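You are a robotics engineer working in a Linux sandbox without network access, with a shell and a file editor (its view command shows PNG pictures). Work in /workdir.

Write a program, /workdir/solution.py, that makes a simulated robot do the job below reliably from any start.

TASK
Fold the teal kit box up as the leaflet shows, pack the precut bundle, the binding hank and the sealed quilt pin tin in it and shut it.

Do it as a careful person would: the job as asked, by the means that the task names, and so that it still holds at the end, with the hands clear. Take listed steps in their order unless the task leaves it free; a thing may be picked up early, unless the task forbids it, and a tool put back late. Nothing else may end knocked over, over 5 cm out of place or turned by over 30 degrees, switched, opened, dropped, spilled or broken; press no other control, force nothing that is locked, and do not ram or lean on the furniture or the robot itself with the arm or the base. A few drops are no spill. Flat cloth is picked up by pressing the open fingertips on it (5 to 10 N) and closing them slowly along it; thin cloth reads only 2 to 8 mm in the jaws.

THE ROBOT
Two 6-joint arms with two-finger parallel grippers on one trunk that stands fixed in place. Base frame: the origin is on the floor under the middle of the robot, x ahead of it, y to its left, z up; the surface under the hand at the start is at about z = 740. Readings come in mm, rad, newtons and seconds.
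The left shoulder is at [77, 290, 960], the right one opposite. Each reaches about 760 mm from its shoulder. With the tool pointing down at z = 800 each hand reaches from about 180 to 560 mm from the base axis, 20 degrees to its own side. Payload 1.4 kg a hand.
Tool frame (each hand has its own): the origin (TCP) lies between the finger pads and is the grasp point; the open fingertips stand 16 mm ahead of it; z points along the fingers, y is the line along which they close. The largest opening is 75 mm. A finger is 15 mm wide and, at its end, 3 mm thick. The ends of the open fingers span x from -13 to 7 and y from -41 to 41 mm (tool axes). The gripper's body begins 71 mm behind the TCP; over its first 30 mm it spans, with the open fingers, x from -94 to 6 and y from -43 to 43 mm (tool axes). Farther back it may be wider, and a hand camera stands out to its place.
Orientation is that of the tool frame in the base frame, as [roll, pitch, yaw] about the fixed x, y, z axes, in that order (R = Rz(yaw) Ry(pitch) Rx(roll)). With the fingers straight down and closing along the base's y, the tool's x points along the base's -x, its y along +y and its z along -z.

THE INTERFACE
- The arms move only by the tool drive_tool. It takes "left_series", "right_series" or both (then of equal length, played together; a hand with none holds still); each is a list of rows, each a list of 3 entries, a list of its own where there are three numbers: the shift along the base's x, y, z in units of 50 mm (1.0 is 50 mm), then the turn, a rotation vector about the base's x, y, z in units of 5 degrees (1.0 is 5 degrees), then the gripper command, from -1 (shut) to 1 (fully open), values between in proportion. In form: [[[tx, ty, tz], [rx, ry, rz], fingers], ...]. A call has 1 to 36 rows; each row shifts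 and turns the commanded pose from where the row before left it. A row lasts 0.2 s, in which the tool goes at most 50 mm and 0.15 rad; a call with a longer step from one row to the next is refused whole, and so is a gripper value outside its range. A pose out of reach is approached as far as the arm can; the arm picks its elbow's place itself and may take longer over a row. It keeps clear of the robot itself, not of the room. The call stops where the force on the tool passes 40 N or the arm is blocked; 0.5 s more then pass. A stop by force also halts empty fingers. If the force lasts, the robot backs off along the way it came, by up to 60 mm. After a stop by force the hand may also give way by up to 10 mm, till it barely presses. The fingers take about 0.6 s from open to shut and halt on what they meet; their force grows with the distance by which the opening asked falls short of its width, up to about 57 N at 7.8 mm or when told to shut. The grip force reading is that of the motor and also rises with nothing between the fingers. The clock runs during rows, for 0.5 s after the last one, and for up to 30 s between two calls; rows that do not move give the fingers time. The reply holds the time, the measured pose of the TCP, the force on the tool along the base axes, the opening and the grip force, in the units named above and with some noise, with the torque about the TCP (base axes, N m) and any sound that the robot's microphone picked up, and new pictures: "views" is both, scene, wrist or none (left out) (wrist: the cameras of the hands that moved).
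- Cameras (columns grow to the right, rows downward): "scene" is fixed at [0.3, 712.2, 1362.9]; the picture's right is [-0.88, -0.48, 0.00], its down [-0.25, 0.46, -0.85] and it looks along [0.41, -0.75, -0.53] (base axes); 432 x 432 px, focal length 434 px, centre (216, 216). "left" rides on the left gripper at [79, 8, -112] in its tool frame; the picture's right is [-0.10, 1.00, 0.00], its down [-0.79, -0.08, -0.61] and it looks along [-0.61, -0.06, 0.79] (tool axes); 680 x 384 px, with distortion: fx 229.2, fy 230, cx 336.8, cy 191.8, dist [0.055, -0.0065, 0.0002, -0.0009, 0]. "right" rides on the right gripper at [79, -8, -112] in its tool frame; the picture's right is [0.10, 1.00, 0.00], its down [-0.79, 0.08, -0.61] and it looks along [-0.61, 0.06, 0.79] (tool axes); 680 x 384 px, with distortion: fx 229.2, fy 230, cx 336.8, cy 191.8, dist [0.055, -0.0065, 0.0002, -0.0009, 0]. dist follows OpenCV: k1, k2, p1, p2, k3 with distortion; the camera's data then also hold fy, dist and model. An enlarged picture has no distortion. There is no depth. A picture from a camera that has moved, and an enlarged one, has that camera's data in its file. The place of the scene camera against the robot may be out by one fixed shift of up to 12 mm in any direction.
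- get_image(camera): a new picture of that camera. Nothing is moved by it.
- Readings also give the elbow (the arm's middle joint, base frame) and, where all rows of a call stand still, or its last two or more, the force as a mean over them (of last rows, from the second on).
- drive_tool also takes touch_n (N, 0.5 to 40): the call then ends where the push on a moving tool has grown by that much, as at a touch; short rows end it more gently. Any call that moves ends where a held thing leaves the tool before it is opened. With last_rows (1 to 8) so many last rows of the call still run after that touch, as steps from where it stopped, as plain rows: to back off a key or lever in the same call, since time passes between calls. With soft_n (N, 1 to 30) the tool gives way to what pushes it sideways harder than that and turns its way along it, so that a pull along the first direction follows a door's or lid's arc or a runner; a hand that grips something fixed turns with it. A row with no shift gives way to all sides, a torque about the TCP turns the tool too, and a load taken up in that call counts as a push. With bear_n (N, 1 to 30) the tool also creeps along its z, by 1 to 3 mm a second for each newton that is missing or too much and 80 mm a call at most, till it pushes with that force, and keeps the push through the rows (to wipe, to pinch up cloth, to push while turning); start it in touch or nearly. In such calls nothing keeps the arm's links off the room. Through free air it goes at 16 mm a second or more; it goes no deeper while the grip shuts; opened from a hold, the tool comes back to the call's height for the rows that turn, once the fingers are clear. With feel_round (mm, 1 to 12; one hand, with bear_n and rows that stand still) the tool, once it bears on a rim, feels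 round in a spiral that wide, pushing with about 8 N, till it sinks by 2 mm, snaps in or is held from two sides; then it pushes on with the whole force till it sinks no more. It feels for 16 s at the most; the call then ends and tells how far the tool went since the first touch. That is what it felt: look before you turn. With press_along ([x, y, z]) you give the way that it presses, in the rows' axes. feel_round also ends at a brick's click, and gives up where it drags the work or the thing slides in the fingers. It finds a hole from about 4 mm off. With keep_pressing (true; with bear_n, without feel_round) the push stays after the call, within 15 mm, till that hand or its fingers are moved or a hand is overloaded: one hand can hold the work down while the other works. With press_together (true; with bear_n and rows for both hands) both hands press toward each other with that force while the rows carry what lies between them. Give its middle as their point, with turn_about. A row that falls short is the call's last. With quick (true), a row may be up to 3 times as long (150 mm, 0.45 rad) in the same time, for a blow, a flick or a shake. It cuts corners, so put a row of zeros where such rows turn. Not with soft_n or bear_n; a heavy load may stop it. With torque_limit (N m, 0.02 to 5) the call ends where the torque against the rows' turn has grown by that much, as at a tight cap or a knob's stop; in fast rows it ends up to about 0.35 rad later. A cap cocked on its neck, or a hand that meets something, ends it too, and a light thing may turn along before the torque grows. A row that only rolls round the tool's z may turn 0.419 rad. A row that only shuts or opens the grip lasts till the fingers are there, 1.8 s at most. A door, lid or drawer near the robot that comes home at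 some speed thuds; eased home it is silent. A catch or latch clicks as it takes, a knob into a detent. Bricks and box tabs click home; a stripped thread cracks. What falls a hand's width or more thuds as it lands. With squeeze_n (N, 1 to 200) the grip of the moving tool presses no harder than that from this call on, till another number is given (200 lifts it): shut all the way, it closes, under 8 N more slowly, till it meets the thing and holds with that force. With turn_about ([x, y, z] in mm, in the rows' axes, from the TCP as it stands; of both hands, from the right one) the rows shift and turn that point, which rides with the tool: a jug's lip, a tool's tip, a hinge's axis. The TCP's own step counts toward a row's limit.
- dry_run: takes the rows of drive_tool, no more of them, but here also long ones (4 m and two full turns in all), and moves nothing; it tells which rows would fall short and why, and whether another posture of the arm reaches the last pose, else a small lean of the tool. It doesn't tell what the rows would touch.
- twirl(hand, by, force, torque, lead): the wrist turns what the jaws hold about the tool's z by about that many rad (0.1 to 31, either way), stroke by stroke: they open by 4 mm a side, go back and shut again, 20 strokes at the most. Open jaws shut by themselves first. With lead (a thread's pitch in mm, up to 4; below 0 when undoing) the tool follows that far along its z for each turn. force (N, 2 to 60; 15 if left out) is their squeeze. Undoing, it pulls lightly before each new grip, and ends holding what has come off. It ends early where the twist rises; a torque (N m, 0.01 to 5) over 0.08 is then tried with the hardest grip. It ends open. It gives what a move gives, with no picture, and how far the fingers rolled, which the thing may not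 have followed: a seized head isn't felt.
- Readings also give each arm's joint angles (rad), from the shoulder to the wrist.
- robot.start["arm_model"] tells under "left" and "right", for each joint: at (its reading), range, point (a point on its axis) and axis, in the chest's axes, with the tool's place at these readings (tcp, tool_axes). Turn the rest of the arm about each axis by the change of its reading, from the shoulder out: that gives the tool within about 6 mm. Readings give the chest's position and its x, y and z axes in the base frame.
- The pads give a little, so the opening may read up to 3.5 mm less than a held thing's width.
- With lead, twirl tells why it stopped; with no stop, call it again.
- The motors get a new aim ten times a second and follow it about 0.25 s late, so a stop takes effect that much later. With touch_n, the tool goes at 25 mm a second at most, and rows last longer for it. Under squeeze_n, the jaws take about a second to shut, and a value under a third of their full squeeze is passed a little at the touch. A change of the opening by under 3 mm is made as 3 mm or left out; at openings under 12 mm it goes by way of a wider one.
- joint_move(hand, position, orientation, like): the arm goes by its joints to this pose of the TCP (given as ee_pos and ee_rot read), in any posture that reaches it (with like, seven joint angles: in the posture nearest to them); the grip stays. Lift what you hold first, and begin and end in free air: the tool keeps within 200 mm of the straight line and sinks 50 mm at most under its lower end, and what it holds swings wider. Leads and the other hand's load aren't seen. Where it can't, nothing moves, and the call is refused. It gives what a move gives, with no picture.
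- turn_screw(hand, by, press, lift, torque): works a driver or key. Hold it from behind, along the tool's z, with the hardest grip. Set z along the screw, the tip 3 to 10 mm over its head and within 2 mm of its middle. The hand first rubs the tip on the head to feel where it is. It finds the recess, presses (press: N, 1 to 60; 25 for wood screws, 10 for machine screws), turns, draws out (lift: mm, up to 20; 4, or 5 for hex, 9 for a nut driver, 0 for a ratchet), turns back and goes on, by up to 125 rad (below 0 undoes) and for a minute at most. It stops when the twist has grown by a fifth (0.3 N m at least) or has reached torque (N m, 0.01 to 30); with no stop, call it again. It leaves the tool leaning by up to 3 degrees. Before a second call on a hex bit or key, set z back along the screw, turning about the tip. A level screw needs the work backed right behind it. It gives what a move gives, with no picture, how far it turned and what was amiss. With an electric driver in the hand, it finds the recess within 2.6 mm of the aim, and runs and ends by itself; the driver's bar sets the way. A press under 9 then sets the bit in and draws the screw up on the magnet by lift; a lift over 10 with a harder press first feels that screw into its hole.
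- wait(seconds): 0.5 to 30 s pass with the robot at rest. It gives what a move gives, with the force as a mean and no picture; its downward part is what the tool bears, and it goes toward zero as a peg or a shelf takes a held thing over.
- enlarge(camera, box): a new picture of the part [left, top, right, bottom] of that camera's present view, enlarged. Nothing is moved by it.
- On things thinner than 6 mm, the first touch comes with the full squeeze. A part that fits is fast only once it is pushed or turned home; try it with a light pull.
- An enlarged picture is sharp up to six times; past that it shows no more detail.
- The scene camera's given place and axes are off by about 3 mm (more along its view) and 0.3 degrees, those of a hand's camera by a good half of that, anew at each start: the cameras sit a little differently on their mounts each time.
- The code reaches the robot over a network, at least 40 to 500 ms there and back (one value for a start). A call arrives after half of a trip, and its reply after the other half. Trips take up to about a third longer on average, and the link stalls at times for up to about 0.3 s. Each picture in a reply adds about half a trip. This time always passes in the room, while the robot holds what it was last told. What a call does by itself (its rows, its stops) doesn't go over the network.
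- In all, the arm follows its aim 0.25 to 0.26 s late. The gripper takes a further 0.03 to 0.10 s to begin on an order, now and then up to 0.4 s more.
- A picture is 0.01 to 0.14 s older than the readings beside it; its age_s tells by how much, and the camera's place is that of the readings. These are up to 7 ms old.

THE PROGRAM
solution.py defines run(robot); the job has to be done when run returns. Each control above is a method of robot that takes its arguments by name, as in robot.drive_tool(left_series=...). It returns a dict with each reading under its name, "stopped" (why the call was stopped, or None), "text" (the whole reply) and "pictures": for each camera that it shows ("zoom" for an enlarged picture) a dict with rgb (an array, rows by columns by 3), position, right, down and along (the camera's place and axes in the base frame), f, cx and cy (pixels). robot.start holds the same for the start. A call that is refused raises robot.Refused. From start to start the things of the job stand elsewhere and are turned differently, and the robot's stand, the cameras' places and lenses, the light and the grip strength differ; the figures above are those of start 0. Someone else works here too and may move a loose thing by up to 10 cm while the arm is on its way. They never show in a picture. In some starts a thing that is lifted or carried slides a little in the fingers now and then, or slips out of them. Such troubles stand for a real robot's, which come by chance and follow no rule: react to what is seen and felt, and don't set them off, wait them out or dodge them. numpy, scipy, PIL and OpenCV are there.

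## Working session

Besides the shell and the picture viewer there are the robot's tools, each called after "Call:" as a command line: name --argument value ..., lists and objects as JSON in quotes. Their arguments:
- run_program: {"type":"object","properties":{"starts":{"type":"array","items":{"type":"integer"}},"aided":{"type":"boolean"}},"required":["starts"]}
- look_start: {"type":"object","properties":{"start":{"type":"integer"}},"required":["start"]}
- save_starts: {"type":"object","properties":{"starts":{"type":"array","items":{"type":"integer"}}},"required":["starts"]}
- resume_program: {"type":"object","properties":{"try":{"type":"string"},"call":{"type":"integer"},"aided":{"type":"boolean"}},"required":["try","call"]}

Start 0 reads:
clock: 0.0
left_ee_pos: [307.8, 122.9, 950.6]
left_ee_rot: [-3.131, -0.005, 3.13]
left_contact_force: [0.4, -0.5, 0.5]
left_ft_torque: [-0.02, 0.01, -0.02]
left_gripper_width: 75.0
left_grip_force: 0.0
left_joint angles: [0.541, 0.269, 0.0, 1.637, 1.236, 1.56, 0.531]
left_elbow: [137.1, 254.0, 1215.0]
right_ee_pos: [352.2, -175.5, 950.2]
right_ee_rot: [3.133, -0.001, -3.133]
right_contact_force: [-0.3, -0.1, -0.3]
right_ft_torque: [0.01, -0.03, 0.03]
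right_gripper_width: 75.0
right_grip_force: 0.0
right_joint angles: [0.353, 0.335, 0.0, 1.552, 1.255, 1.56, 0.342]
right_elbow: [160.1, -263.0, 1209.1]
chest position: [0.1, 0.0, 960.2]
chest axes: [[1.0, 0.0, 0.0], [0.0, 1.0, 0.0], [0.0, 0.0, 1.0]]
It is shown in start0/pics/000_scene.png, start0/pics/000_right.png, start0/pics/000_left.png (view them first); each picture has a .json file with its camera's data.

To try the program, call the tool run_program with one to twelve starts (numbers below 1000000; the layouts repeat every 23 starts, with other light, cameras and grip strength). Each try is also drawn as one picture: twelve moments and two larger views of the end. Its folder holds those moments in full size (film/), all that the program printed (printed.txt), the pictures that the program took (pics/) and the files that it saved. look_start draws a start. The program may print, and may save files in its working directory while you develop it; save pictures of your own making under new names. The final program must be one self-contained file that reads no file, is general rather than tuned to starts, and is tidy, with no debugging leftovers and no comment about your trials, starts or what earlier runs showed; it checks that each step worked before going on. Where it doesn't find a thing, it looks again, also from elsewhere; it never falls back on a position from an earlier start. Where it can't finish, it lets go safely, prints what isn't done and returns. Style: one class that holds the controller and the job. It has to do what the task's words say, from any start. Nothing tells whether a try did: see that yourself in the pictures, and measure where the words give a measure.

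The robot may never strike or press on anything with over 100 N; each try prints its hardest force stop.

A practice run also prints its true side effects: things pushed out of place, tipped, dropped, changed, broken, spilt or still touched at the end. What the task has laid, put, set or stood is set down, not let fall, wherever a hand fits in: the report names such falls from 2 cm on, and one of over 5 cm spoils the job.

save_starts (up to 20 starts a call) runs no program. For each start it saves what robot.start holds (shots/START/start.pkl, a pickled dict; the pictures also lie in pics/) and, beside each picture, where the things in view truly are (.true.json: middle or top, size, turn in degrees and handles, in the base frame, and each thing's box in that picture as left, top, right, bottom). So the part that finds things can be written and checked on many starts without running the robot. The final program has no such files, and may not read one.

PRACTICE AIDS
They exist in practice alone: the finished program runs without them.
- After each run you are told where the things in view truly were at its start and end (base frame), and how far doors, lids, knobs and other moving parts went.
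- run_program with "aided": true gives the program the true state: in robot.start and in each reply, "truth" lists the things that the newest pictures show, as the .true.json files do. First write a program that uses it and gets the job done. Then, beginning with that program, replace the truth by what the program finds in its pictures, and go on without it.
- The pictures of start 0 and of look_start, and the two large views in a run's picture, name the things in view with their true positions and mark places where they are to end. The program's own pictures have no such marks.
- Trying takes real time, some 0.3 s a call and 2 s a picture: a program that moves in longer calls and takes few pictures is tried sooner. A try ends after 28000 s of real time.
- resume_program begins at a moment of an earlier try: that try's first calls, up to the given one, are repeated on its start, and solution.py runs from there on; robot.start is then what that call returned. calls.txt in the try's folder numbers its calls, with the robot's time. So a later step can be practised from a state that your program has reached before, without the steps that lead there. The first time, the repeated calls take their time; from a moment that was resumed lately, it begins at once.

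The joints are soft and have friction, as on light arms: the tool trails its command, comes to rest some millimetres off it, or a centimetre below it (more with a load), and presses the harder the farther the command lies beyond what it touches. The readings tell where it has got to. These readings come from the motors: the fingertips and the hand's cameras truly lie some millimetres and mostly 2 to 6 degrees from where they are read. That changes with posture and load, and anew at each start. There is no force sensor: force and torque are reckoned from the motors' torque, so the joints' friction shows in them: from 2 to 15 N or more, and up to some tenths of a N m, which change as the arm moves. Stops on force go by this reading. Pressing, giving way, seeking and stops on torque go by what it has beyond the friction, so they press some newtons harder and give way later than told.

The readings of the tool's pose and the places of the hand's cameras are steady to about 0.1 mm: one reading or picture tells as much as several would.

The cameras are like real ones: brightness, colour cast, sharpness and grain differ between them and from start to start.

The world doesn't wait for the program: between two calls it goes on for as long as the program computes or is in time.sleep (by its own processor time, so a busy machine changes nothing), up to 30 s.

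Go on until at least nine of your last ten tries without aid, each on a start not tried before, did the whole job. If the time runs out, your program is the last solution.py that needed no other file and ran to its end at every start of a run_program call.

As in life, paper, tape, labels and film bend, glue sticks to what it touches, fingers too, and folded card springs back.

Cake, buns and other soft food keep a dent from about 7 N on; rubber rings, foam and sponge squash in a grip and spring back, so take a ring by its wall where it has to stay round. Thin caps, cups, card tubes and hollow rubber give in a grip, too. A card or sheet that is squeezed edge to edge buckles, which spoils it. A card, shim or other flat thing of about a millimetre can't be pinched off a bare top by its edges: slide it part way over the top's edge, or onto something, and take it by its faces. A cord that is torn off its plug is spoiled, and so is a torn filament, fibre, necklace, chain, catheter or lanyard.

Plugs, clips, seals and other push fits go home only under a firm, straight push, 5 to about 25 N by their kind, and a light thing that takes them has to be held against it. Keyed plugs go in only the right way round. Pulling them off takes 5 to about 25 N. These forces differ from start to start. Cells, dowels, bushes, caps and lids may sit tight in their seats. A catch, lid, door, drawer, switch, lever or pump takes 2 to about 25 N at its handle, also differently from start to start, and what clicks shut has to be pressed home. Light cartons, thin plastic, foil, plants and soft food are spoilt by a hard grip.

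```bash
cd /workdir; ls -laR . | head -100; nproc; free -g; python3 -c "import numpy, scipy, cv2, PIL; print(numpy.__version__, scipy.__version__, cv2.__version__, PIL.__version__)"
```

```text
.:
total 16
drwxr-xr-x  4 agent agent 4096 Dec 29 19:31 .
drwxr-xr-x 22 root  root  4096 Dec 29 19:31 ..
drwxr-xr-x  2 agent agent 4096 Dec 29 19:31 pics
drwxr-xr-x  3 agent agent 4096 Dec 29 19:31 start0

./pics:
total 8
drwxr-xr-x 2 agent agent 4096 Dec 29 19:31 .
drwxr-xr-x 4 agent agent 4096 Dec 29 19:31 ..

./start0:
total 12
drwxr-xr-x 3 agent agent 4096 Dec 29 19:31 .
drwxr-xr-x 4 agent agent 4096 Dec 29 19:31 ..
drwxr-xr-x 2 agent agent 4096 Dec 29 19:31 pics

./start0/pics:
total 952
drwxr-xr-x 2 agent agent   4096 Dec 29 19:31 .
drwxr-xr-x 3 agent agent   4096 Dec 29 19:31 ..
-rw-r--r-- 1 agent agent    276 Jan  1  1970 000_left.json
-rw-r--r-- 1 agent agent 346896 Jan  1  1970 000_left.png
-rw-r--r-- 1 agent agent    274 Jan  1  1970 000_right.json
-rw-r--r-- 1 agent agent 326325 Jan  1  1970 000_right.png
-rw-r--r-- 1 agent agent    195 Jan  1  1970 000_scene.json
-rw-r--r-- 1 agent agent 275881 Jan  1  1970 000_scene.png
2
               total        used        free      shared  buff/cache   available
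Mem:               3           0           3           0           0           3
Swap:              0           0           0
2.3.5 1.16.1 4.12.0 12.3.0
```

View /workdir/start0/pics/000_scene.png

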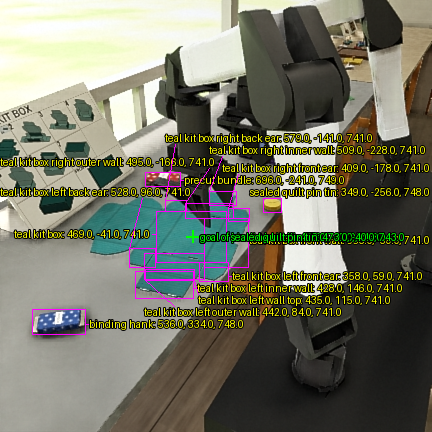

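View /workdir/start0/pics/000_right.png

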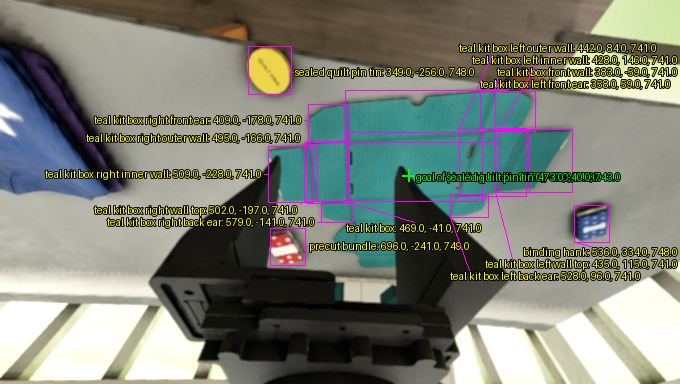

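View /workdir/start0/pics/000_left.png

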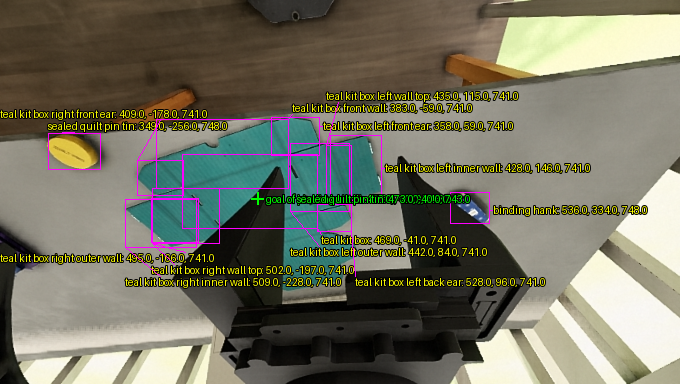

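Call:
save_starts --starts '[0,1,2,3,4,5,6,7,8,9,10,11]'

```text
shots/0: start.pkl, pics/000_scene.true.json, pics/000_right.true.json, pics/000_left.true.json
shots/1: start.pkl, pics/000_scene.true.json, pics/000_right.true.json, pics/000_left.true.json
shots/2: start.pkl, pics/000_scene.true.json, pics/000_right.true.json, pics/000_left.true.json
shots/3: start.pkl, pics/000_scene.true.json, pics/000_right.true.json, pics/000_left.true.json
shots/4: start.pkl, pics/000_scene.true.json, pics/000_right.true.json, pics/000_left.true.json
shots/5: start.pkl, pics/000_scene.true.json, pics/000_right.true.json, pics/000_left.true.json
shots/6: start.pkl, pics/000_scene.true.json, pics/000_right.true.json, pics/000_left.true.json
shots/7: start.pkl, pics/000_scene.true.json, pics/000_right.true.json, pics/000_left.true.json
shots/8: start.pkl, pics/000_scene.true.json, pics/000_right.true.json, pics/000_left.true.json
shots/9: start.pkl, pics/000_scene.true.json, pics/000_right.true.json, pics/000_left.true.json
shots/10: start.pkl, pics/000_scene.true.json, pics/000_right.true.json, pics/000_left.true.json
shots/11: start.pkl, pics/000_scene.true.json, pics/000_right.true.json, pics/000_left.true.json
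```

```bash
cd /workdir; cat start0/pics/*.json; echo; ls -R shots | head -40
```

```text
{"position": [230.0, 133.8, 1062.9], "right": [0.1085, 0.9941, -0.0105], "down": [0.7895, -0.0798, 0.6086], "along": [0.6041, -0.0743, -0.7934], "f": 229.2, "cx": 336.8, "cy": 191.8, "fy": 230.0, "dist": [0.055, -0.0065, 0.0002, -0.0009, 0], "model": "radial", "age_s": 0.024}{"position": [273.5, -184.7, 1062.8], "right": [-0.1073, 0.9942, 0.0097], "down": [0.7881, 0.079, 0.6105], "along": [0.6061, 0.0732, -0.7919], "f": 229.2, "cx": 336.8, "cy": 191.8, "fy": 230.0, "dist": [0.055, -0.0065, 0.0002, -0.0009, 0], "model": "radial", "age_s": 0.044}{"position": [0.3, 712.2, 1362.9], "right": [-0.8776, -0.4793, 0.0], "down": [-0.2529, 0.4631, -0.8495], "along": [0.4072, -0.7455, -0.5277], "f": 434.1, "cx": 216.0, "cy": 216.0, "age_s": 0.096}
shots:
0
1
10
11
2
3
4
5
6
7
8
9

shots/0:
pics
start.pkl

shots/0/pics:
000_left.json
000_left.png
000_left.true.json
000_right.json
000_right.png
000_right.true.json
000_scene.json
000_scene.png
000_scene.true.json

shots/1:
pics
start.pkl

shots/1/pics:
000_left.json
000_left.png
000_left.true.json
000_right.json
000_right.png
000_right.true.json
```

```bash
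cd /workdir; cat shots/0/pics/000_scene.true.json; echo; echo; cat shots/0/pics/000_right.true.json; echo; python3 -c "
import pickle
d=pickle.load(open('shots/0/start.pkl','rb'))
for k,v in d.items():
    if k=='pictures':
        for c,p in v.items(): print(c,{a:(b.shape if a=='rgb' else b) for a,b in p.items()})
    else: print(k,':',v)
"
```

```text
{"time_s": 0.0, "things": [{"name": "teal kit box", "centre": [469.0, -41.0, 741.0], "size": [196.0, 118.0, 3.0], "yaw": -78.0, "tilt": 0, "foot_top_z": [740.0, 743.0], "box": [156, 211, 226, 262]}, {"name": "precut bundle", "centre": [696.0, -241.0, 749.0], "size": [55.0, 96.0, 17.0], "yaw": 114.0, "tilt": 0, "foot_top_z": [740.0, 757.0], "box": [145, 172, 180, 186]}, {"name": "teal kit box inside", "top": [473.0, -40.0, 743.0], "size": [152.0, 91.0], "yaw": -78.0}, {"name": "binding hank", "centre": [536.0, 334.0, 748.0], "size": [42.0, 92.0, 16.0], "yaw": -50.0, "tilt": 0, "foot_top_z": [740.0, 756.0], "box": [32, 309, 85, 334]}, {"name": "sealed quilt pin tin", "centre": [349.0, -256.0, 748.0], "size": [48.0, 48.0, 17.0], "yaw": 41.0, "tilt": 0, "foot_top_z": [740.0, 757.0], "box": [263, 198, 281, 212]}, {"name": "teal kit box right front ear", "centre": [409.0, -178.0, 741.0], "handles": [[418.0, -197.0, 741.0]], "moves": "turns", "axis": [-0.98, -0.21, 0.0], "pivot": [402.0, -152.0, 741.0], "now": -0.0, "shut_open": [90.0, 0.0], "box": [228, 208, 249, 221]}, {"name": "teal kit box left front ear", "centre": [358.0, 59.0, 741.0], "handles": [[358.0, 80.0, 741.0]], "moves": "turns", "axis": [0.98, 0.21, 0.0], "pivot": [362.0, 33.0, 741.0], "now": -0.0, "shut_open": [90.0, 0.0], "box": [199, 262, 228, 281]}, {"name": "teal kit box front wall", "centre": [383.0, -59.0, 741.0], "moves": "turns", "axis": [-0.21, 0.98, 0.0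], "pivot": [411.0, -53.0, 741.0], "now": 0.0, "shut_open": [90.0, 0.0], "box": [204, 218, 248, 267]}, {"name": "teal kit box left inner wall", "centre": [428.0, 146.0, 741.0], "handles": [[424.0, 167.0, 741.0]], "moves": "turns", "axis": [0.98, 0.21, 0.0], "pivot": [434.0, 118.0, 741.0], "now": 0.0, "shut_open": [90.0, 0.0], "box": [135, 271, 193, 298]}, {"name": "teal kit box left wall top", "centre": [435.0, 115.0, 741.0], "moves": "turns", "axis": [0.98, 0.21, 0.0], "pivot": [436.0, 112.0, 741.0], "now": 0.0, "shut_open": [90.0, 0.0], "box": [145, 269, 194, 280]}, {"name": "teal kit box left outer wall", "centre": [442.0, 84.0, 741.0], "moves": "turns", "axis": [0.98, 0.21, 0.0], "pivot": [448.0, 55.0, 741.0], "now": -0.0, "shut_open": [90.0, 0.0], "box": [144, 253, 204, 279]}, {"name": "teal kit box right outer wall", "centre": [495.0, -166.0, 741.0], "moves": "turns", "axis": [-0.98, -0.21, 0.0], "pivot": [489.0, -137.0, 741.0], "now": -0.0, "shut_open": [90.0, 0.0], "box": [185, 203, 233, 218]}, {"name": "teal kit box right wall top", "centre": [502.0, -197.0, 741.0], "moves": "turns", "axis": [-0.98, -0.21, 0.0], "pivot": [501.0, -194.0, 741.0], "now": 0.0, "shut_open": [90.0, 0.0]}, {"name": "teal kit box right inner wall", "centre": [509.0, -228.0, 741.0], "handles": [[513.0, -249.0, 741.0]], "moves": "turns", "axis": [-0.98, -0.21, 0.0], "pivot": [503.0, -200.0, 741.0], "now": 0.0, "shut_open": [90.0, 0.0], "box": [209, 191, 236, 205]}, {"name": "teal kit box left back ear", "centre": [528.0, 96.0, 741.0], "handles": [[520.0, 115.0, 741.0]], "moves": "turns", "axis": [0.98, 0.21, 0.0], "pivot": [535.0, 70.0, 741.0], "now": 0.0, "shut_open": [90.0, 0.0], "box": [129, 248, 155, 267]}, {"name": "teal kit box right back ear", "centre": [579.0, -141.0, 741.0], "handles":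 [[579.0, -162.0, 741.0]], "moves": "turns", "axis": [-0.98, -0.21, 0.0], "pivot": [575.0, -115.0, 741.0], "now": 0.0, "shut_open": [90.0, 0.0], "box": [165, 200, 186, 211]}]}

{"time_s": 0.0, "things": [{"name": "teal kit box", "centre": [469.0, -41.0, 741.0], "size": [196.0, 118.0, 3.0], "yaw": -78.0, "tilt": 0, "foot_top_z": [740.0, 743.0], "box": [346, 132, 482, 201]}, {"name": "precut bundle", "centre": [696.0, -241.0, 749.0], "size": [55.0, 96.0, 17.0], "yaw": 114.0, "tilt": 0, "foot_top_z": [740.0, 757.0], "box": [270, 228, 305, 265]}, {"name": "teal kit box inside", "top": [473.0, -40.0, 743.0], "size": [152.0, 91.0], "yaw": -78.0}, {"name": "binding hank", "centre": [536.0, 334.0, 748.0], "size": [42.0, 92.0, 16.0], "yaw": -50.0, "tilt": 0, "foot_top_z": [740.0, 756.0], "box": [574, 205, 609, 242]}, {"name": "sealed quilt pin tin", "centre": [349.0, -256.0, 748.0], "size": [48.0, 48.0, 17.0], "yaw": 41.0, "tilt": 0, "foot_top_z": [740.0, 757.0], "box": [248, 46, 291, 94]}, {"name": "teal kit box right front ear", "centre": [409.0, -178.0, 741.0], "handles": [[418.0, -197.0, 741.0]], "moves": "turns", "axis": [-0.98, -0.21, 0.0], "pivot": [402.0, -152.0, 741.0], "now": -0.0, "shut_open": [90.0, 0.0], "box": [308, 104, 348, 142]}, {"name": "teal kit box left front ear", "centre": [358.0, 59.0, 741.0], "handles": [[358.0, 80.0, 741.0]], "moves": "turns", "axis": [0.98, 0.21, 0.0], "pivot": [362.0, 33.0, 741.0], "now": -0.0, "shut_open": [90.0, 0.0], "box": [480, 91, 535, 131]}, {"name": "teal kit box front wall", "centre": [383.0, -59.0, 741.0], "moves": "turns", "axis": [-0.21, 0.98, 0.0], "pivot": [411.0, -53.0, 741.0], "now": 0.0, "shut_open": [90.0, 0.0], "box": [345, 90, 495, 142]}, {"name": "teal kit box left inner wall", "centre": [428.0, 146.0, 741.0], "handles":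 [[424.0, 167.0, 741.0]], "moves": "turns", "axis": [0.98, 0.21, 0.0], "pivot": [434.0, 118.0, 741.0], "now": 0.0, "shut_open": [90.0, 0.0], "box": [499, 129, 572, 192]}, {"name": "teal kit box left wall top", "centre": [435.0, 115.0, 741.0], "moves": "turns", "axis": [0.98, 0.21, 0.0], "pivot": [436.0, 112.0, 741.0], "now": 0.0, "shut_open": [90.0, 0.0], "box": [495, 130, 529, 192]}, {"name": "teal kit box left outer wall", "centre": [442.0, 84.0, 741.0], "moves": "turns", "axis": [0.98, 0.21, 0.0], "pivot": [448.0, 55.0, 741.0], "now": -0.0, "shut_open": [90.0, 0.0], "box": [459, 128, 526, 196]}, {"name": "teal kit box right outer wall", "centre": [495.0, -166.0, 741.0], "moves": "turns", "axis": [-0.98, -0.21, 0.0], "pivot": [489.0, -137.0, 741.0], "now": -0.0, "shut_open": [90.0, 0.0], "box": [307, 141, 349, 203]}, {"name": "teal kit box right wall top", "centre": [502.0, -197.0, 741.0], "moves": "turns", "axis": [-0.98, -0.21, 0.0], "pivot": [501.0, -194.0, 741.0], "now": 0.0, "shut_open": [90.0, 0.0], "box": [304, 145, 317, 201]}, {"name": "teal kit box right inner wall", "centre": [509.0, -228.0, 741.0], "handles": [[513.0, -249.0, 741.0]], "moves": "turns", "axis": [-0.98, -0.21, 0.0], "pivot": [503.0, -200.0, 741.0], "now": 0.0, "shut_open": [90.0, 0.0], "box": [268, 146, 313, 202]}, {"name": "teal kit box left back ear", "centre": [528.0, 96.0, 741.0], "handles": [[520.0, 115.0, 741.0]], "moves": "turns", "axis": [0.98, 0.21, 0.0], "pivot": [535.0, 70.0, 741.0], "now": 0.0, "shut_open": [90.0, 0.0], "box": [450, 194, 488, 217]}, {"name": "teal kit box right back ear", "centre": [579.0, -141.0, 741.0], "handles": [[579.0, -162.0, 741.0]], "moves": "turns", "axis": [-0.98, -0.21, 0.0], "pivot": [575.0, -115.0, 741.0], "now": 0.0, "shut_open": [90.0, 0.0], "box":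 [321, 201, 352, 222]}]}
stopped : None
text : clock: 0.0
left_ee_pos: [307.8, 122.9, 950.6]
left_ee_rot: [-3.131, -0.005, 3.13]
left_contact_force: [0.4, -0.5, 0.5]
left_ft_torque: [-0.02, 0.01, -0.02]
left_gripper_width: 75.0
left_grip_force: 0.0
left_joint angles: [0.541, 0.269, 0.0, 1.637, 1.236, 1.56, 0.531]
left_elbow: [137.1, 254.0, 1215.0]
right_ee_pos: [352.2, -175.5, 950.2]
right_ee_rot: [3.133, -0.001, -3.133]
right_contact_force: [-0.3, -0.1, -0.3]
right_ft_torque: [0.01, -0.03, 0.03]
right_gripper_width: 75.0
right_grip_force: 0.0
right_joint angles: [0.353, 0.335, 0.0, 1.552, 1.255, 1.56, 0.342]
right_elbow: [160.1, -263.0, 1209.1]
chest position: [0.1, 0.0, 960.2]
chest axes: [[1.0, 0.0, 0.0], [0.0, 1.0, 0.0], [0.0, 0.0, 1.0]]
clock : 0.0
left_ee_pos : [307.8, 122.9, 950.6]
left_ee_rot : [-3.131, -0.005, 3.13]
left_contact_force : [0.4, -0.5, 0.5]
left_ft_torque : [-0.02, 0.01, -0.02]
left_gripper_width : 75.0
left_grip_force : 0.0
left_joint angles : [0.541, 0.269, 0.0, 1.637, 1.236, 1.56, 0.531]
left_elbow : [137.1, 254.0, 1215.0]
right_ee_pos : [352.2, -175.5, 950.2]
right_ee_rot : [3.133, -0.001, -3.133]
right_contact_force : [-0.3, -0.1, -0.3]
right_ft_torque : [0.01, -0.03, 0.03]
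right_gripper_width : 75.0
right_grip_force : 0.0
right_joint angles : [0.353, 0.335, 0.0, 1.552, 1.255, 1.56, 0.342]
right_elbow : [160.1, -263.0, 1209.1]
chest position : [0.1, 0.0, 960.2]
chest axes : [[1.0, 0.0, 0.0], [0.0, 1.0, 0.0], [0.0, 0.0, 1.0]]
scene {'position': array([3.0000e-01, 7.1220e+02, 1.3629e+03]), 'right': array([-0.8776, -0.4793,  0.    ]), 'down': array([-0.2529,  0.4631, -0.8495]), 'along': array([ 0.4072, -0.7455, -0.5277]), 'f': 434.1, 'cx': 216.0, 'cy': 216.0, 'age_s': 0.096, 'rgb': (432, 432, 3)}
right {'position': array([ 273.5, -184.7, 1062.8]), 'right': array([-0.1073,  0.9942,  0.0097]), 'down': array([0.7881, 0.079 , 0.6105]), 'along': array([ 0.6061,  0.0732, -0.7919]), 'f': 229.2, 'cx': 336.8, 'cy': 191.8, 'fy': 230.0, 'dist': array([ 0.055 , -0.0065,  0.0002, -0.0009,  0.    ]), 'model': 'radial', 'age_s': 0.044, 'rgb': (384, 680, 3)}
left {'position': array([ 230. ,  133.8, 1062.9]), 'right': array([ 0.1085,  0.9941, -0.0105]), 'down': array([ 0.7895, -0.0798,  0.6086]), 'along': array([ 0.6041, -0.0743, -0.7934]), 'f': 229.2, 'cx': 336.8, 'cy': 191.8, 'fy': 230.0, 'dist': array([ 0.055 , -0.0065,  0.0002, -0.0009,  0.    ]), 'model': 'radial', 'age_s': 0.024, 'rgb': (384, 680, 3)}
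arm_model : {'left': {'at': [0.54158, 0.26878, 0.0, 1.63694, 1.23482, 1.55998, 0.52971], 'range': [[-2.58309, 3.01942], [-1.53589, 2.05949], [0.0, 0.0], [0.03491, 3.05433], [-1.53589, 1.53589], [0.03491, 3.10669], [-2.05949, 2.05949]], 'point': [[60.0, 300.0, -40.9], [77.1, 289.7, 0.0], [77.1, 289.7, 0.0], [137.2, 253.5, 254.5], [352.4, 124.1, 230.6], [386.3, 103.7, 156.7], [352.3, 123.7, 121.3]], 'axis': [[0.0, 0.0, -1.0], [0.5155, 0.8569, 0.0], [0.0, 0.0, 0.0], [0.5155, 0.8569, 0.0], [0.5155, 0.8569, 0.0], [0.8569, -0.5155, 0.0009], [0.0048, 0.0098, 0.9999]], 'slides': [False, False, False, False, False, False, False], 'tcp': [307.6, 123.0, -9.4], 'tool_axes': [[-0.9999, 0.0118, 0.0047], [0.0118, 0.9999, -0.0099], [-0.0048, -0.0098, -0.9999]]}, 'right': {'at': [0.35168, 0.33475, 0.0, 1.55195, 1.25402, 1.5612, 0.34226], 'range': [[-2.58309, 3.01942], [-1.53589, 2.05949], [0.0, 0.0], [0.03491, 3.05433], [-1.53589, 1.53589], [0.03491, 3.10669], [-2.05949, 2.05949]], 'point': [[60.0, -300.0, -40.9], [78.8, -293.1, 0.0], [78.8, -293.1, 0.0], [160.2, -263.2, 249.3], [396.3, -176.5, 230.3], [433.5, -162.9, 156.3], [396.3, -176.2, 121.0]], 'axis': [[0.0, 0.0, 1.0], [-0.3445, 0.9388, 0.0], [0.0, 0.0, 0.0], [-0.3445, 0.9388, 0.0], [-0.3445, 0.9388, 0.0], [-0.9388, -0.3445, -0.0009], [-0.0025, 0.0093, -1.0]], 'slides': [False, False, False, False, False, False, False], 'tcp': [352.0, -175.4, -9.9], 'tool_axes': [[-1.0, -0.0095, 0.0024], [-0.0095, 0.9999, 0.0093], [-0.0025, 0.0093, -1.0]]}}
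```

Call:
save_starts --starts '[12,13,14,15,16,17,18,19,20,21,22]'

```text
shots/12: start.pkl, pics/000_scene.true.json, pics/000_right.true.json, pics/000_left.true.json
shots/13: start.pkl, pics/000_scene.true.json, pics/000_right.true.json, pics/000_left.true.json
shots/14: start.pkl, pics/000_scene.true.json, pics/000_right.true.json, pics/000_left.true.json
shots/15: start.pkl, pics/000_scene.true.json, pics/000_right.true.json, pics/000_left.true.json
shots/16: start.pkl, pics/000_scene.true.json, pics/000_right.true.json, pics/000_left.true.json
shots/17: start.pkl, pics/000_scene.true.json, pics/000_right.true.json, pics/000_left.true.json
shots/18: start.pkl, pics/000_scene.true.json, pics/000_right.true.json, pics/000_left.true.json
shots/19: start.pkl, pics/000_scene.true.json, pics/000_right.true.json, pics/000_left.true.json
shots/20: start.pkl, pics/000_scene.true.json, pics/000_right.true.json, pics/000_left.true.json
shots/21: start.pkl, pics/000_scene.true.json, pics/000_right.true.json, pics/000_left.true.json
shots/22: start.pkl, pics/000_scene.true.json, pics/000_right.true.json, pics/000_left.true.json
```

```bash
cd /workdir; mkdir -p tmp; python3 -c "
from PIL import Image
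ims=[Image.open(f'shots/{i}/pics/000_scene.png') for i in range(23)]
for n,(a,b) in enumerate([(0,12),(12,23)]):
    W=Image.new('RGB',(432*4,432*3))
    for k,im in enumerate(ims[a:b]): W.paste(im,((k%4)*432,(k//4)*432))
    W.save(f'tmp/scenes{n}.png')
"
python3 - <<'E'
import json
for i in range(23):
    d={}
    for c in ['scene','left','right']:
        for t in json.load(open(f'/workdir/shots/{i}/pics/000_{c}.true.json'))['things']: d[t['name']]=t
    s=f'{i}: '
    for n in ['teal kit box','precut bundle','binding hank','sealed quilt pin tin']:
        if n in d: s+=f"{n[:6]} {[int(x) for x in d[n]['centre']]} {[int(x) for x in d[n]['size']]} {d[n]['yaw']:.0f} | "
    print(s, [n for n in d if not n.startswith('teal') and n not in ['precut bundle','binding hank','sealed quilt pin tin']])
E
```

```text
0: teal k [469, -41, 741] [196, 118, 3] -78 | precut [696, -241, 749] [55, 96, 17] 114 | bindin [536, 334, 748] [42, 92, 16] -50 | sealed [349, -256, 748] [48, 48, 17] 41 |  []
1: teal k [333, -12, 741] [196, 118, 3] -104 | precut [353, -318, 749] [55, 96, 17] 8 | bindin [355, 470, 748] [42, 92, 16] 179 | sealed [505, -233, 748] [48, 48, 17] 179 |  []
2: teal k [470, -6, 741] [196, 118, 3] 171 | precut [428, -388, 749] [55, 96, 17] -169 | bindin [381, 271, 748] [42, 92, 16] 124 | sealed [564, -302, 748] [48, 48, 17] -106 |  []
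3: teal k [492, -56, 741] [196, 118, 3] -29 | precut [455, -296, 749] [55, 96, 17] -27 | bindin [398, 295, 748] [42, 92, 16] 54 | sealed [573, -385, 748] [48, 48, 17] 86 |  []
4: teal k [378, -37, 741] [196, 118, 3] -101 | precut [504, -330, 749] [55, 96, 17] -103 | bindin [532, 245, 748] [42, 92, 16] 167 | sealed [341, -346, 748] [48, 48, 17] 68 |  ['folded t-shirt']
5: teal k [494, -114, 741] [196, 118, 3] 47 | precut [437, -497, 749] [55, 96, 17] -69 | bindin [392, 183, 748] [42, 92, 16] -110 | sealed [553, -367, 748] [48, 48, 17] 127 |  ['folded t-shirt']
6: teal k [556, -23, 741] [196, 118, 3] 128 | precut [513, -376, 749] [55, 96, 17] 61 | bindin [514, 280, 748] [42, 92, 16] -102 | sealed [407, -305, 748] [48, 48, 17] -92 |  []
7: teal k [374, -50, 741] [196, 118, 3] -73 | precut [403, -444, 749] [55, 96, 17] 0 | bindin [399, 366, 748] [42, 92, 16] -159 | sealed [470, -321, 748] [48, 48, 17] 67 |  []
8: teal k [428, -149, 741] [196, 118, 3] -54 | precut [400, -429, 749] [55, 96, 17] 41 | bindin [415, 269, 748] [42, 92, 16] -146 | sealed [599, -393, 748] [48, 48, 17] -46 |  ['folded t-shirt']
9: teal k [433, 20, 741] [196, 118, 3] -77 | precut [584, -229, 749] [55, 96, 17] 41 | bindin [368, 390, 748] [42, 92, 16] 42 | sealed [329, -187, 748] [48, 48, 17] -178 |  []
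10: teal k [395, -17, 741] [196, 118, 3] -10 | precut [414, -349, 749] [55, 96, 17] -56 | bindin [334, 365, 748] [42, 92, 16] 35 | sealed [596, -189, 748] [48, 48, 17] 88 |  ['folded t-shirt']
11: teal k [453, 14, 741] [196, 118, 3] -39 | precut [403, -265, 749] [55, 96, 17] -13 | bindin [419, 354, 748] [42, 92, 16] -94 | sealed [544, -280, 748] [48, 48, 17] -140 |  ['folded t-shirt']
12: teal k [442, -181, 741] [196, 118, 3] -71 | precut [381, -439, 749] [55, 96, 17] 145 | bindin [444, 306, 748] [42, 92, 16] -136 | sealed [665, -326, 748] [48, 48, 17] -13 |  []
13: teal k [494, 54, 741] [196, 118, 3] -36 | precut [598, -246, 749] [55, 96, 17] -160 | bindin [461, 381, 748] [42, 92, 16] 121 | sealed [472, -220, 748] [48, 48, 17] -107 |  ['folded t-shirt']
14: teal k [500, 75, 741] [196, 118, 3] 89 | precut [365, -275, 749] [55, 96, 17] 124 | bindin [410, 415, 748] [42, 92, 16] -68 | sealed [606, -156, 748] [48, 48, 17] 17 |  []
15: teal k [357, -57, 741] [196, 118, 3] -82 | precut [336, -371, 749] [55, 96, 17] 165 | bindin [320, 260, 748] [42, 92, 16] -139 | sealed [425, -336, 748] [48, 48, 17] -11 |  []
16: teal k [426, -43, 741] [196, 118, 3] -122 | precut [462, -337, 749] [55, 96, 17] -164 | bindin [414, 366, 748] [42, 92, 16] 138 | sealed [647, -335, 748] [48, 48, 17] -80 |  []
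17: teal k [351, 81, 741] [196, 118, 3] -112 | precut [540, -211, 749] [55, 96, 17] -17 | bindin [369, 431, 748] [42, 92, 16] 140 | sealed [334, -304, 748] [48, 48, 17] -49 |  []
18: teal k [405, -23, 741] [196, 118, 3] -66 | precut [337, -279, 749] [55, 96, 17] -69 | bindin [467, 264, 748] [42, 92, 16] -67 | sealed [489, -305, 748] [48, 48, 17] -166 |  []
19: teal k [463, -45, 741] [196, 118, 3] -81 | precut [567, -341, 749] [55, 96, 17] 65 | bindin [555, 411, 748] [42, 92, 16] -178 | sealed [630, -224, 748] [48, 48, 17] -167 |  []
20: teal k [362, 67, 741] [196, 118, 3] -93 | precut [404, -324, 749] [55, 96, 17] -148 | bindin [421, 372, 748] [42, 92, 16] -14 | sealed [565, -218, 748] [48, 48, 17] 159 |  []
21: teal k [434, -104, 741] [196, 118, 3] -74 | precut [433, -404, 749] [55, 96, 17] -16 | bindin [558, 278, 748] [42, 92, 16] 111 | sealed [650, -379, 748] [48, 48, 17] 25 |  []
22: teal k [440, -160, 741] [196, 118, 3] -67 | precut [583, -505, 749] [55, 96, 17] 73 | bindin [456, 231, 748] [42, 92, 16] 158 | sealed [321, -343, 748] [48, 48, 17] -175 |  []
```

View /workdir/tmp/scenes0.png

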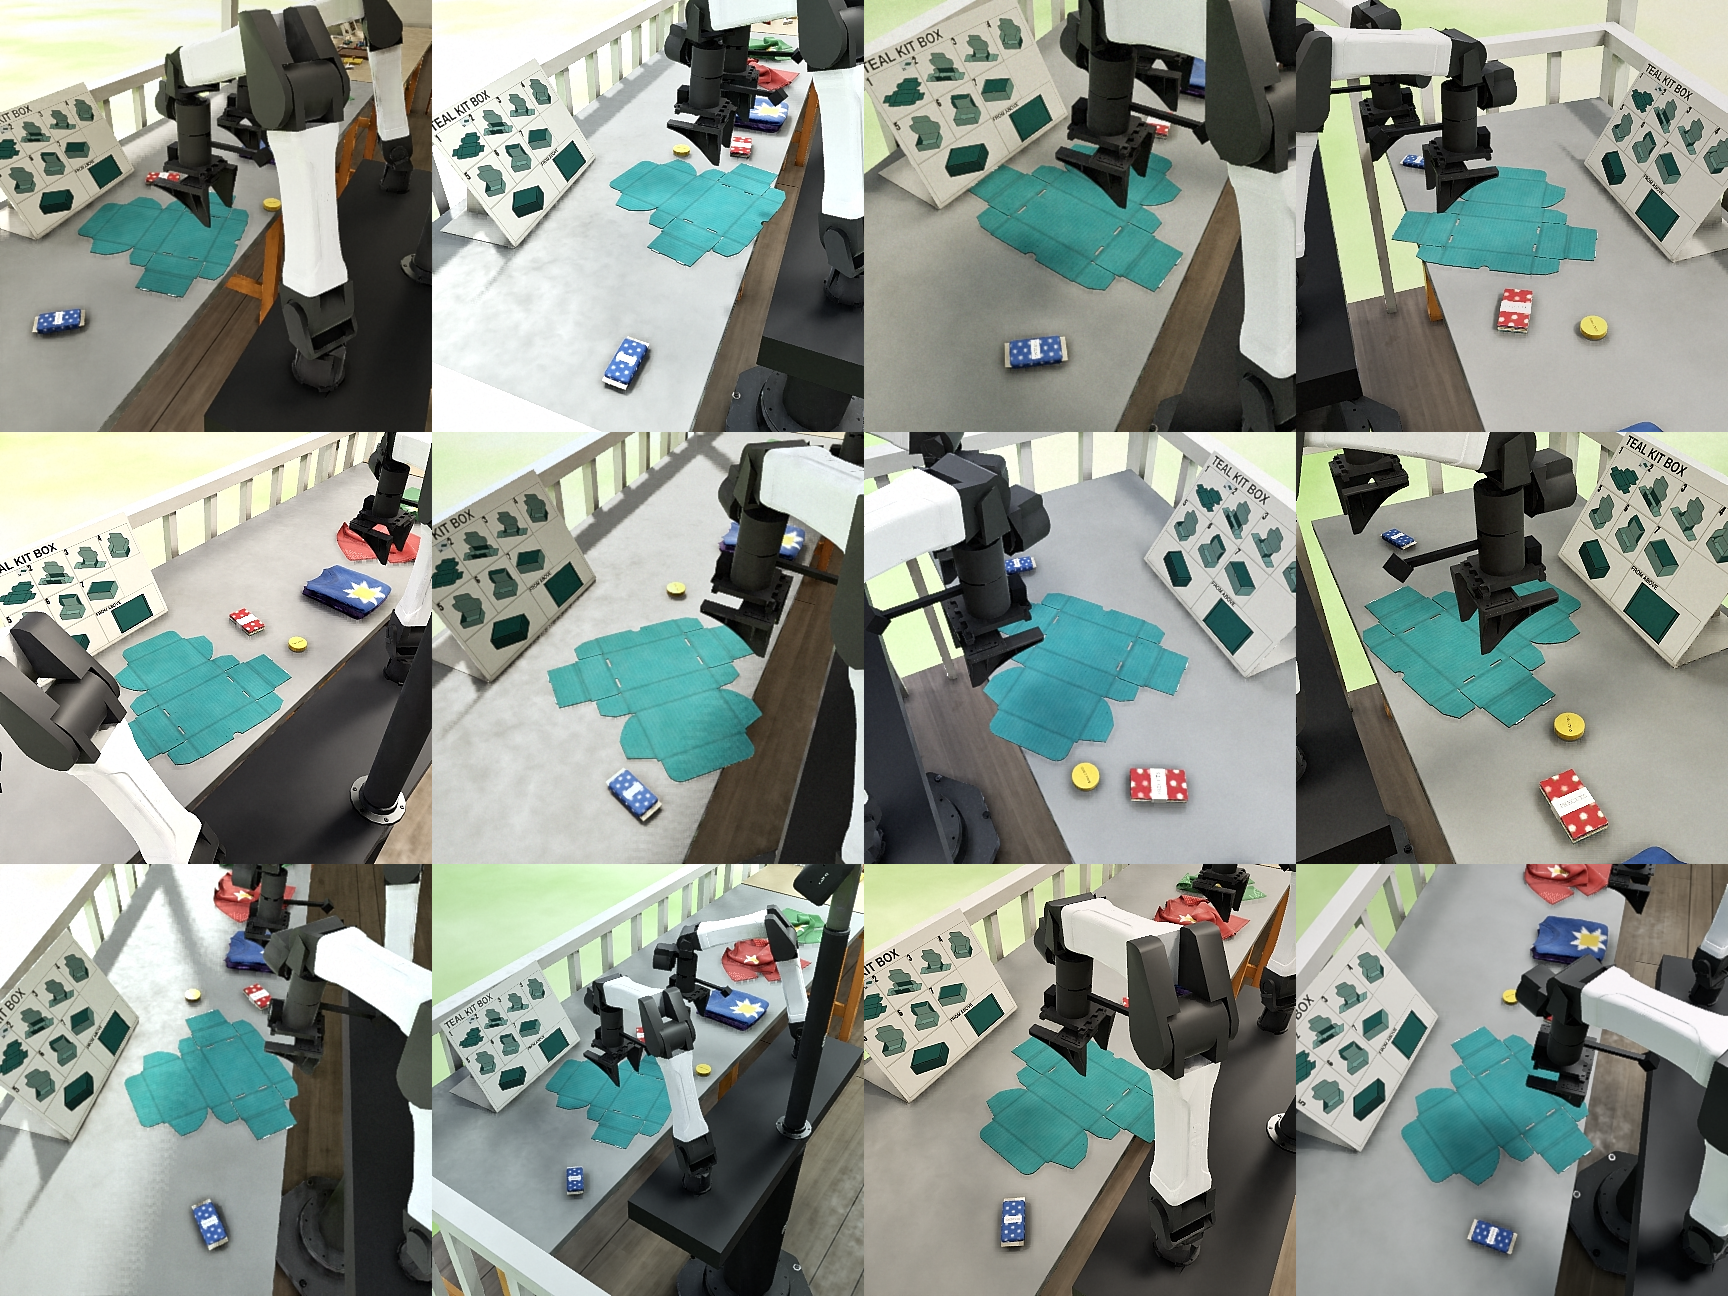

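View /workdir/tmp/scenes1.png

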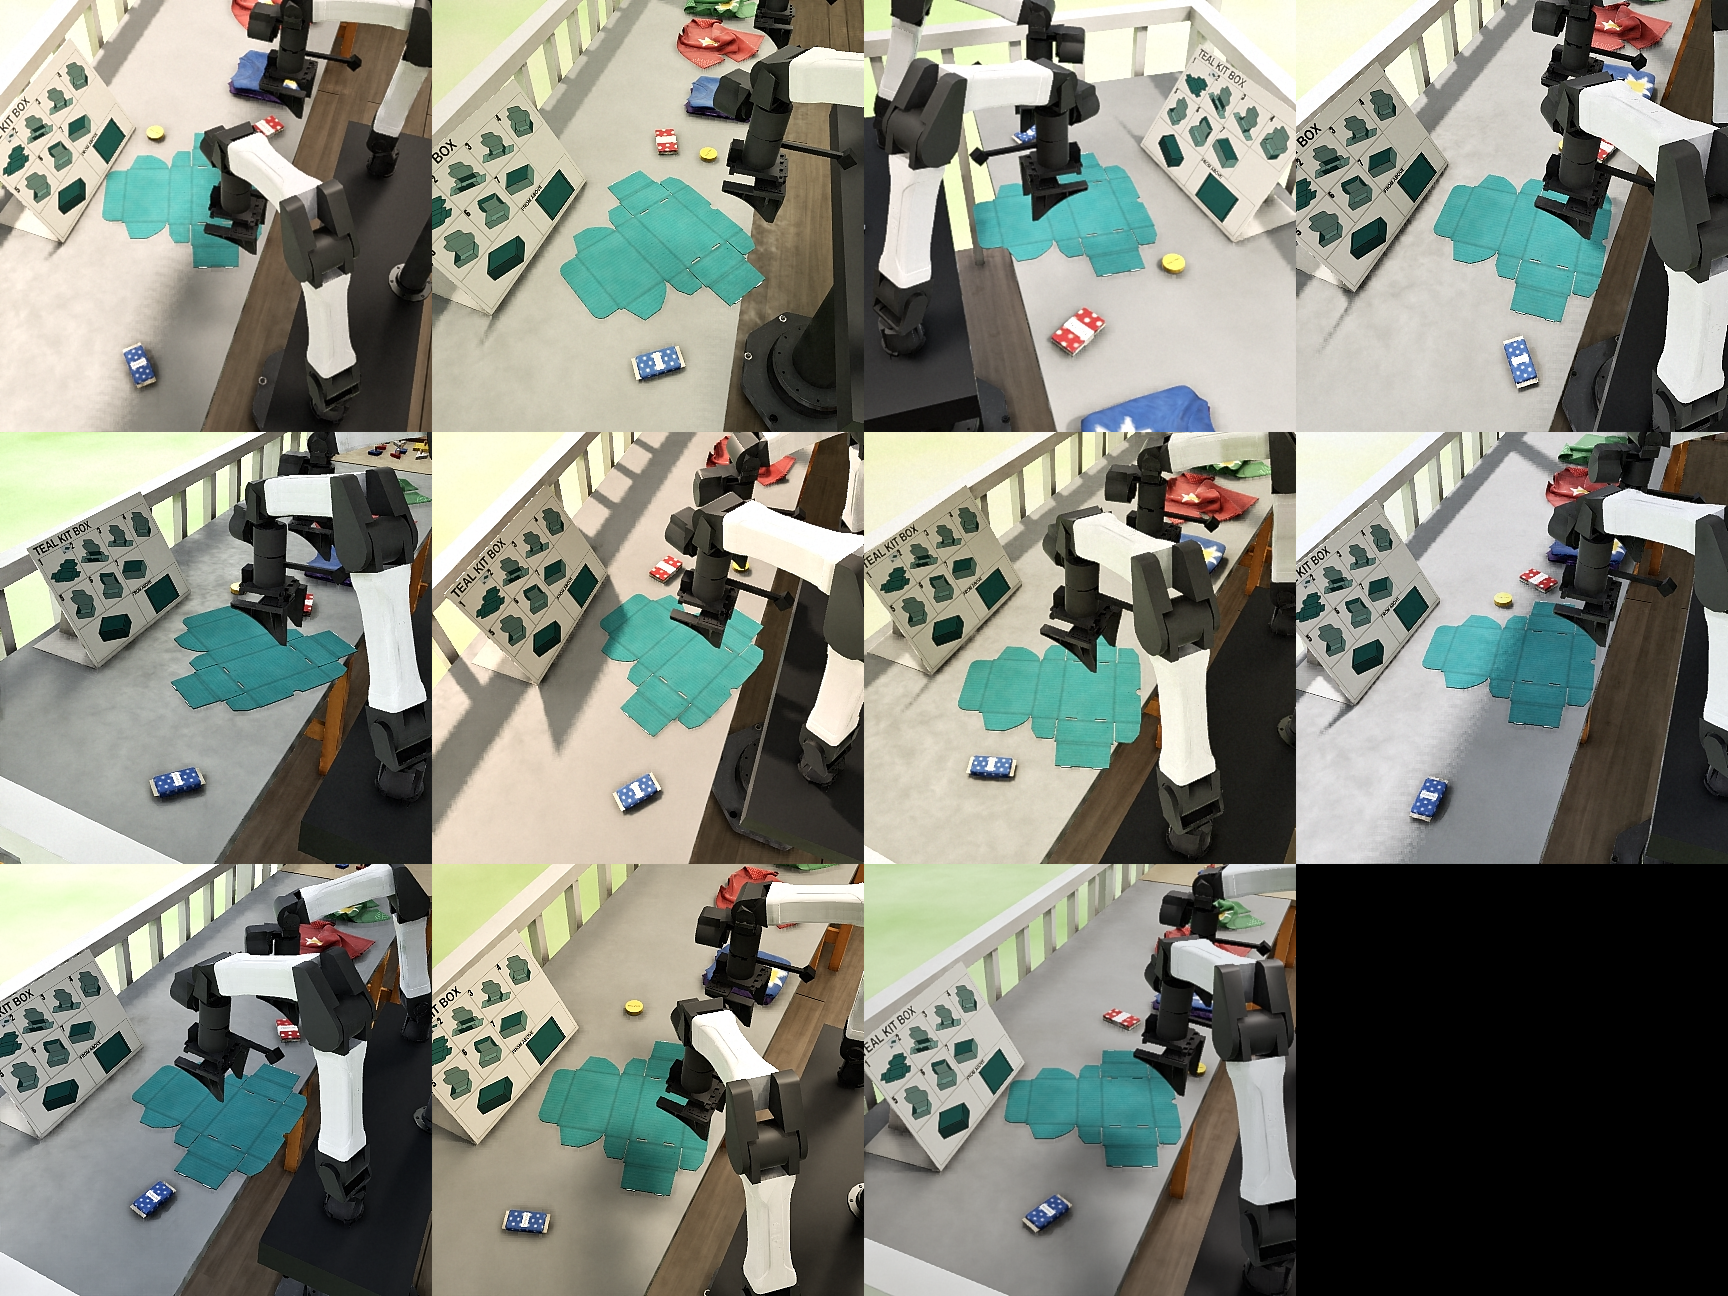

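```bash
cd /workdir; python3 - <<'E'
import json, numpy as np
from collections import defaultdict
acc=defaultdict(lambda: defaultdict(list))
for i in range(23):
    d={}
    for c in ['scene','left','right']:
        for t in json.load(open(f'/workdir/shots/{i}/pics/000_{c}.true.json'))['things']: d[t['name']]=t
    b=d['teal kit box']; c=np.array(b['centre']); a=np.radians(b['yaw'])
    R=np.array([[np.cos(a),-np.sin(a),0],[np.sin(a),np.cos(a),0],[0,0,1]])
    for n,t in d.items():
        if n.startswith('teal') and n!='teal kit box':
            for k in ['centre','pivot','top']:
                if k in t: acc[n][k].append(R.T@(np.array(t[k])-c))
            if 'handles' in t: acc[n]['h'].append(R.T@(np.array(t['handles'][0])-c))
            if 'axis' in t: acc[n]['axis'].append(R.T@(np.array(t['axis'])))
            if 'shut_open' in t: acc[n]['so'].append(t['shut_open'])
            if 'size' in t: acc[n]['size'].append(t['size'])
for n,v in acc.items():
    print(n, {k:(np.round(np.mean(x,0),1).tolist(),len(x)) for k,x in v.items()})
E
cat > solution.py <<'E'
import numpy as np
from PIL import Image
def run(robot):
    p=robot.enlarge(camera='scene', box=[255,15,432,230])
    print(p['text'])
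    Image.fromarray(p['pictures']['zoom']['rgb']).save('z1.png')
    for i,b in enumerate([[320,20,400,100],[350,60,430,140],[290,80,370,160],[330,110,410,190]]):
        p=robot.enlarge(camera='scene', box=b)
        Image.fromarray(p['pictures']['zoom']['rgb']).save(f'zz{i}.png')
E
```

```text
teal kit box inside {'top': ([0.0, 4.0, 2.0], 23), 'size': ([152.0, 91.0], 23)}
teal kit box right front ear {'centre': ([121.2, -86.3, 0.0], 17), 'pivot': ([95.1, -88.4, 0.0], 17), 'h': ([142.2, -82.3, 0.0], 17), 'axis': ([0.0, -1.0, 0.0], 17), 'so': ([90.0, 0.0], 17)}
teal kit box left front ear {'centre': ([-120.9, -86.9, 0.0], 19), 'pivot': ([-94.7, -88.9, 0.0], 19), 'h': ([-141.6, -83.0, 0.0], 19), 'axis': ([-0.0, 1.0, 0.0], 19), 'so': ([90.0, 0.0], 19)}
teal kit box front wall {'centre': ([0.3, -87.7, 0.0], 19), 'pivot': ([0.1, -58.9, 0.0], 19), 'axis': ([-1.0, -0.0, 0.0], 19), 'so': ([90.0, 0.0], 19)}
teal kit box left inner wall {'centre': ([-191.6, -0.1, 0.0], 20), 'pivot': ([-163.0, -0.1, 0.0], 20), 'h': ([-212.4, -0.3, 0.0], 20), 'axis': ([-0.0, 1.0, 0.0], 20), 'so': ([90.0, 0.0], 20)}
teal kit box left wall top {'centre': ([-159.8, -0.2, 0.0], 20), 'pivot': ([-156.3, -0.3, 0.0], 20), 'axis': ([-0.0, 1.0, 0.0], 20), 'so': ([90.0, 0.0], 20)}
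teal kit box left outer wall {'centre': ([-127.5, -0.0, 0.0], 20), 'pivot': ([-98.1, -0.1, 0.0], 20), 'axis': ([-0.0, 1.0, 0.0], 20), 'so': ([90.0, 0.0], 20)}
teal kit box right outer wall {'centre': ([127.5, 0.2, 0.0], 18), 'pivot': ([98.4, 0.3, 0.0], 18), 'axis': ([0.0, -1.0, 0.0], 18), 'so': ([90.0, 0.0], 18)}
teal kit box right wall top {'centre': ([160.0, 0.3, 0.0], 18), 'pivot': ([156.4, 0.3, 0.0], 18), 'axis': ([0.0, -1.0, 0.0], 18), 'so': ([90.0, 0.0], 18)}
teal kit box right inner wall {'centre': ([191.7, 0.4, 0.0], 18), 'pivot': ([163.2, 0.2, 0.0], 18), 'h': ([212.4, 0.4, 0.0], 18), 'axis': ([0.0, -1.0, 0.0], 18), 'so': ([90.0, 0.0], 18)}
teal kit box left back ear {'centre': ([-121.1, 86.8, 0.0], 18), 'pivot': ([-94.9, 88.7, 0.0], 18), 'h': ([-141.8, 82.7, 0.0], 18), 'axis': ([-0.0, 1.0, 0.0], 18), 'so': ([90.0, 0.0], 18)}
teal kit box right back ear {'centre': ([121.0, 87.0, 0.0], 11), 'pivot': ([94.8, 88.8, 0.0], 11), 'h': ([141.9, 82.9, 0.0], 11), 'axis': ([-0.0, -1.0, 0.0], 11), 'so': ([90.0, 0.0], 11)}
teal kit box right lid wing {'centre': ([108.3, 175.8, 0.0], 6), 'pivot': ([87.0, 173.0, 0.0], 6), 'h': ([127.9, 188.2, 0.0], 6), 'axis': ([-0.0, -1.0, 0.0], 6), 'so': ([90.0, 0.0], 6)}
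teal kit box lid {'centre': ([0.3, 174.5, 0.0], 8), 'pivot': ([0.2, 117.2, 0.0], 8), 'axis': ([1.0, -0.0, 0.0], 8), 'so': ([90.0, 0.0], 8)}
teal kit box tuck flap {'centre': ([0.5, 257.1, 0.0], 5), 'pivot': ([0.6, 231.7, 0.0], 5), 'h': ([0.4, 275.1, 0.0], 5), 'axis': ([1.0, -0.0, 0.0], 5), 'so': ([90.0, 0.0], 5)}
teal kit box back wall {'centre': ([0.2, 88.4, 0.0], 14), 'pivot': ([0.1, 59.1, 0.0], 14), 'axis': ([1.0, 0.0, 0.0], 14), 'so': ([90.0, 0.0], 14)}
teal kit box left lid wing {'centre': ([-108.1, 176.0, 0.0], 9), 'pivot': ([-86.8, 173.1, 0.0], 9), 'h': ([-127.9, 188.2, 0.0], 9), 'axis': ([0.0, 1.0, 0.0], 9), 'so': ([90.0, 0.0], 9)}
```

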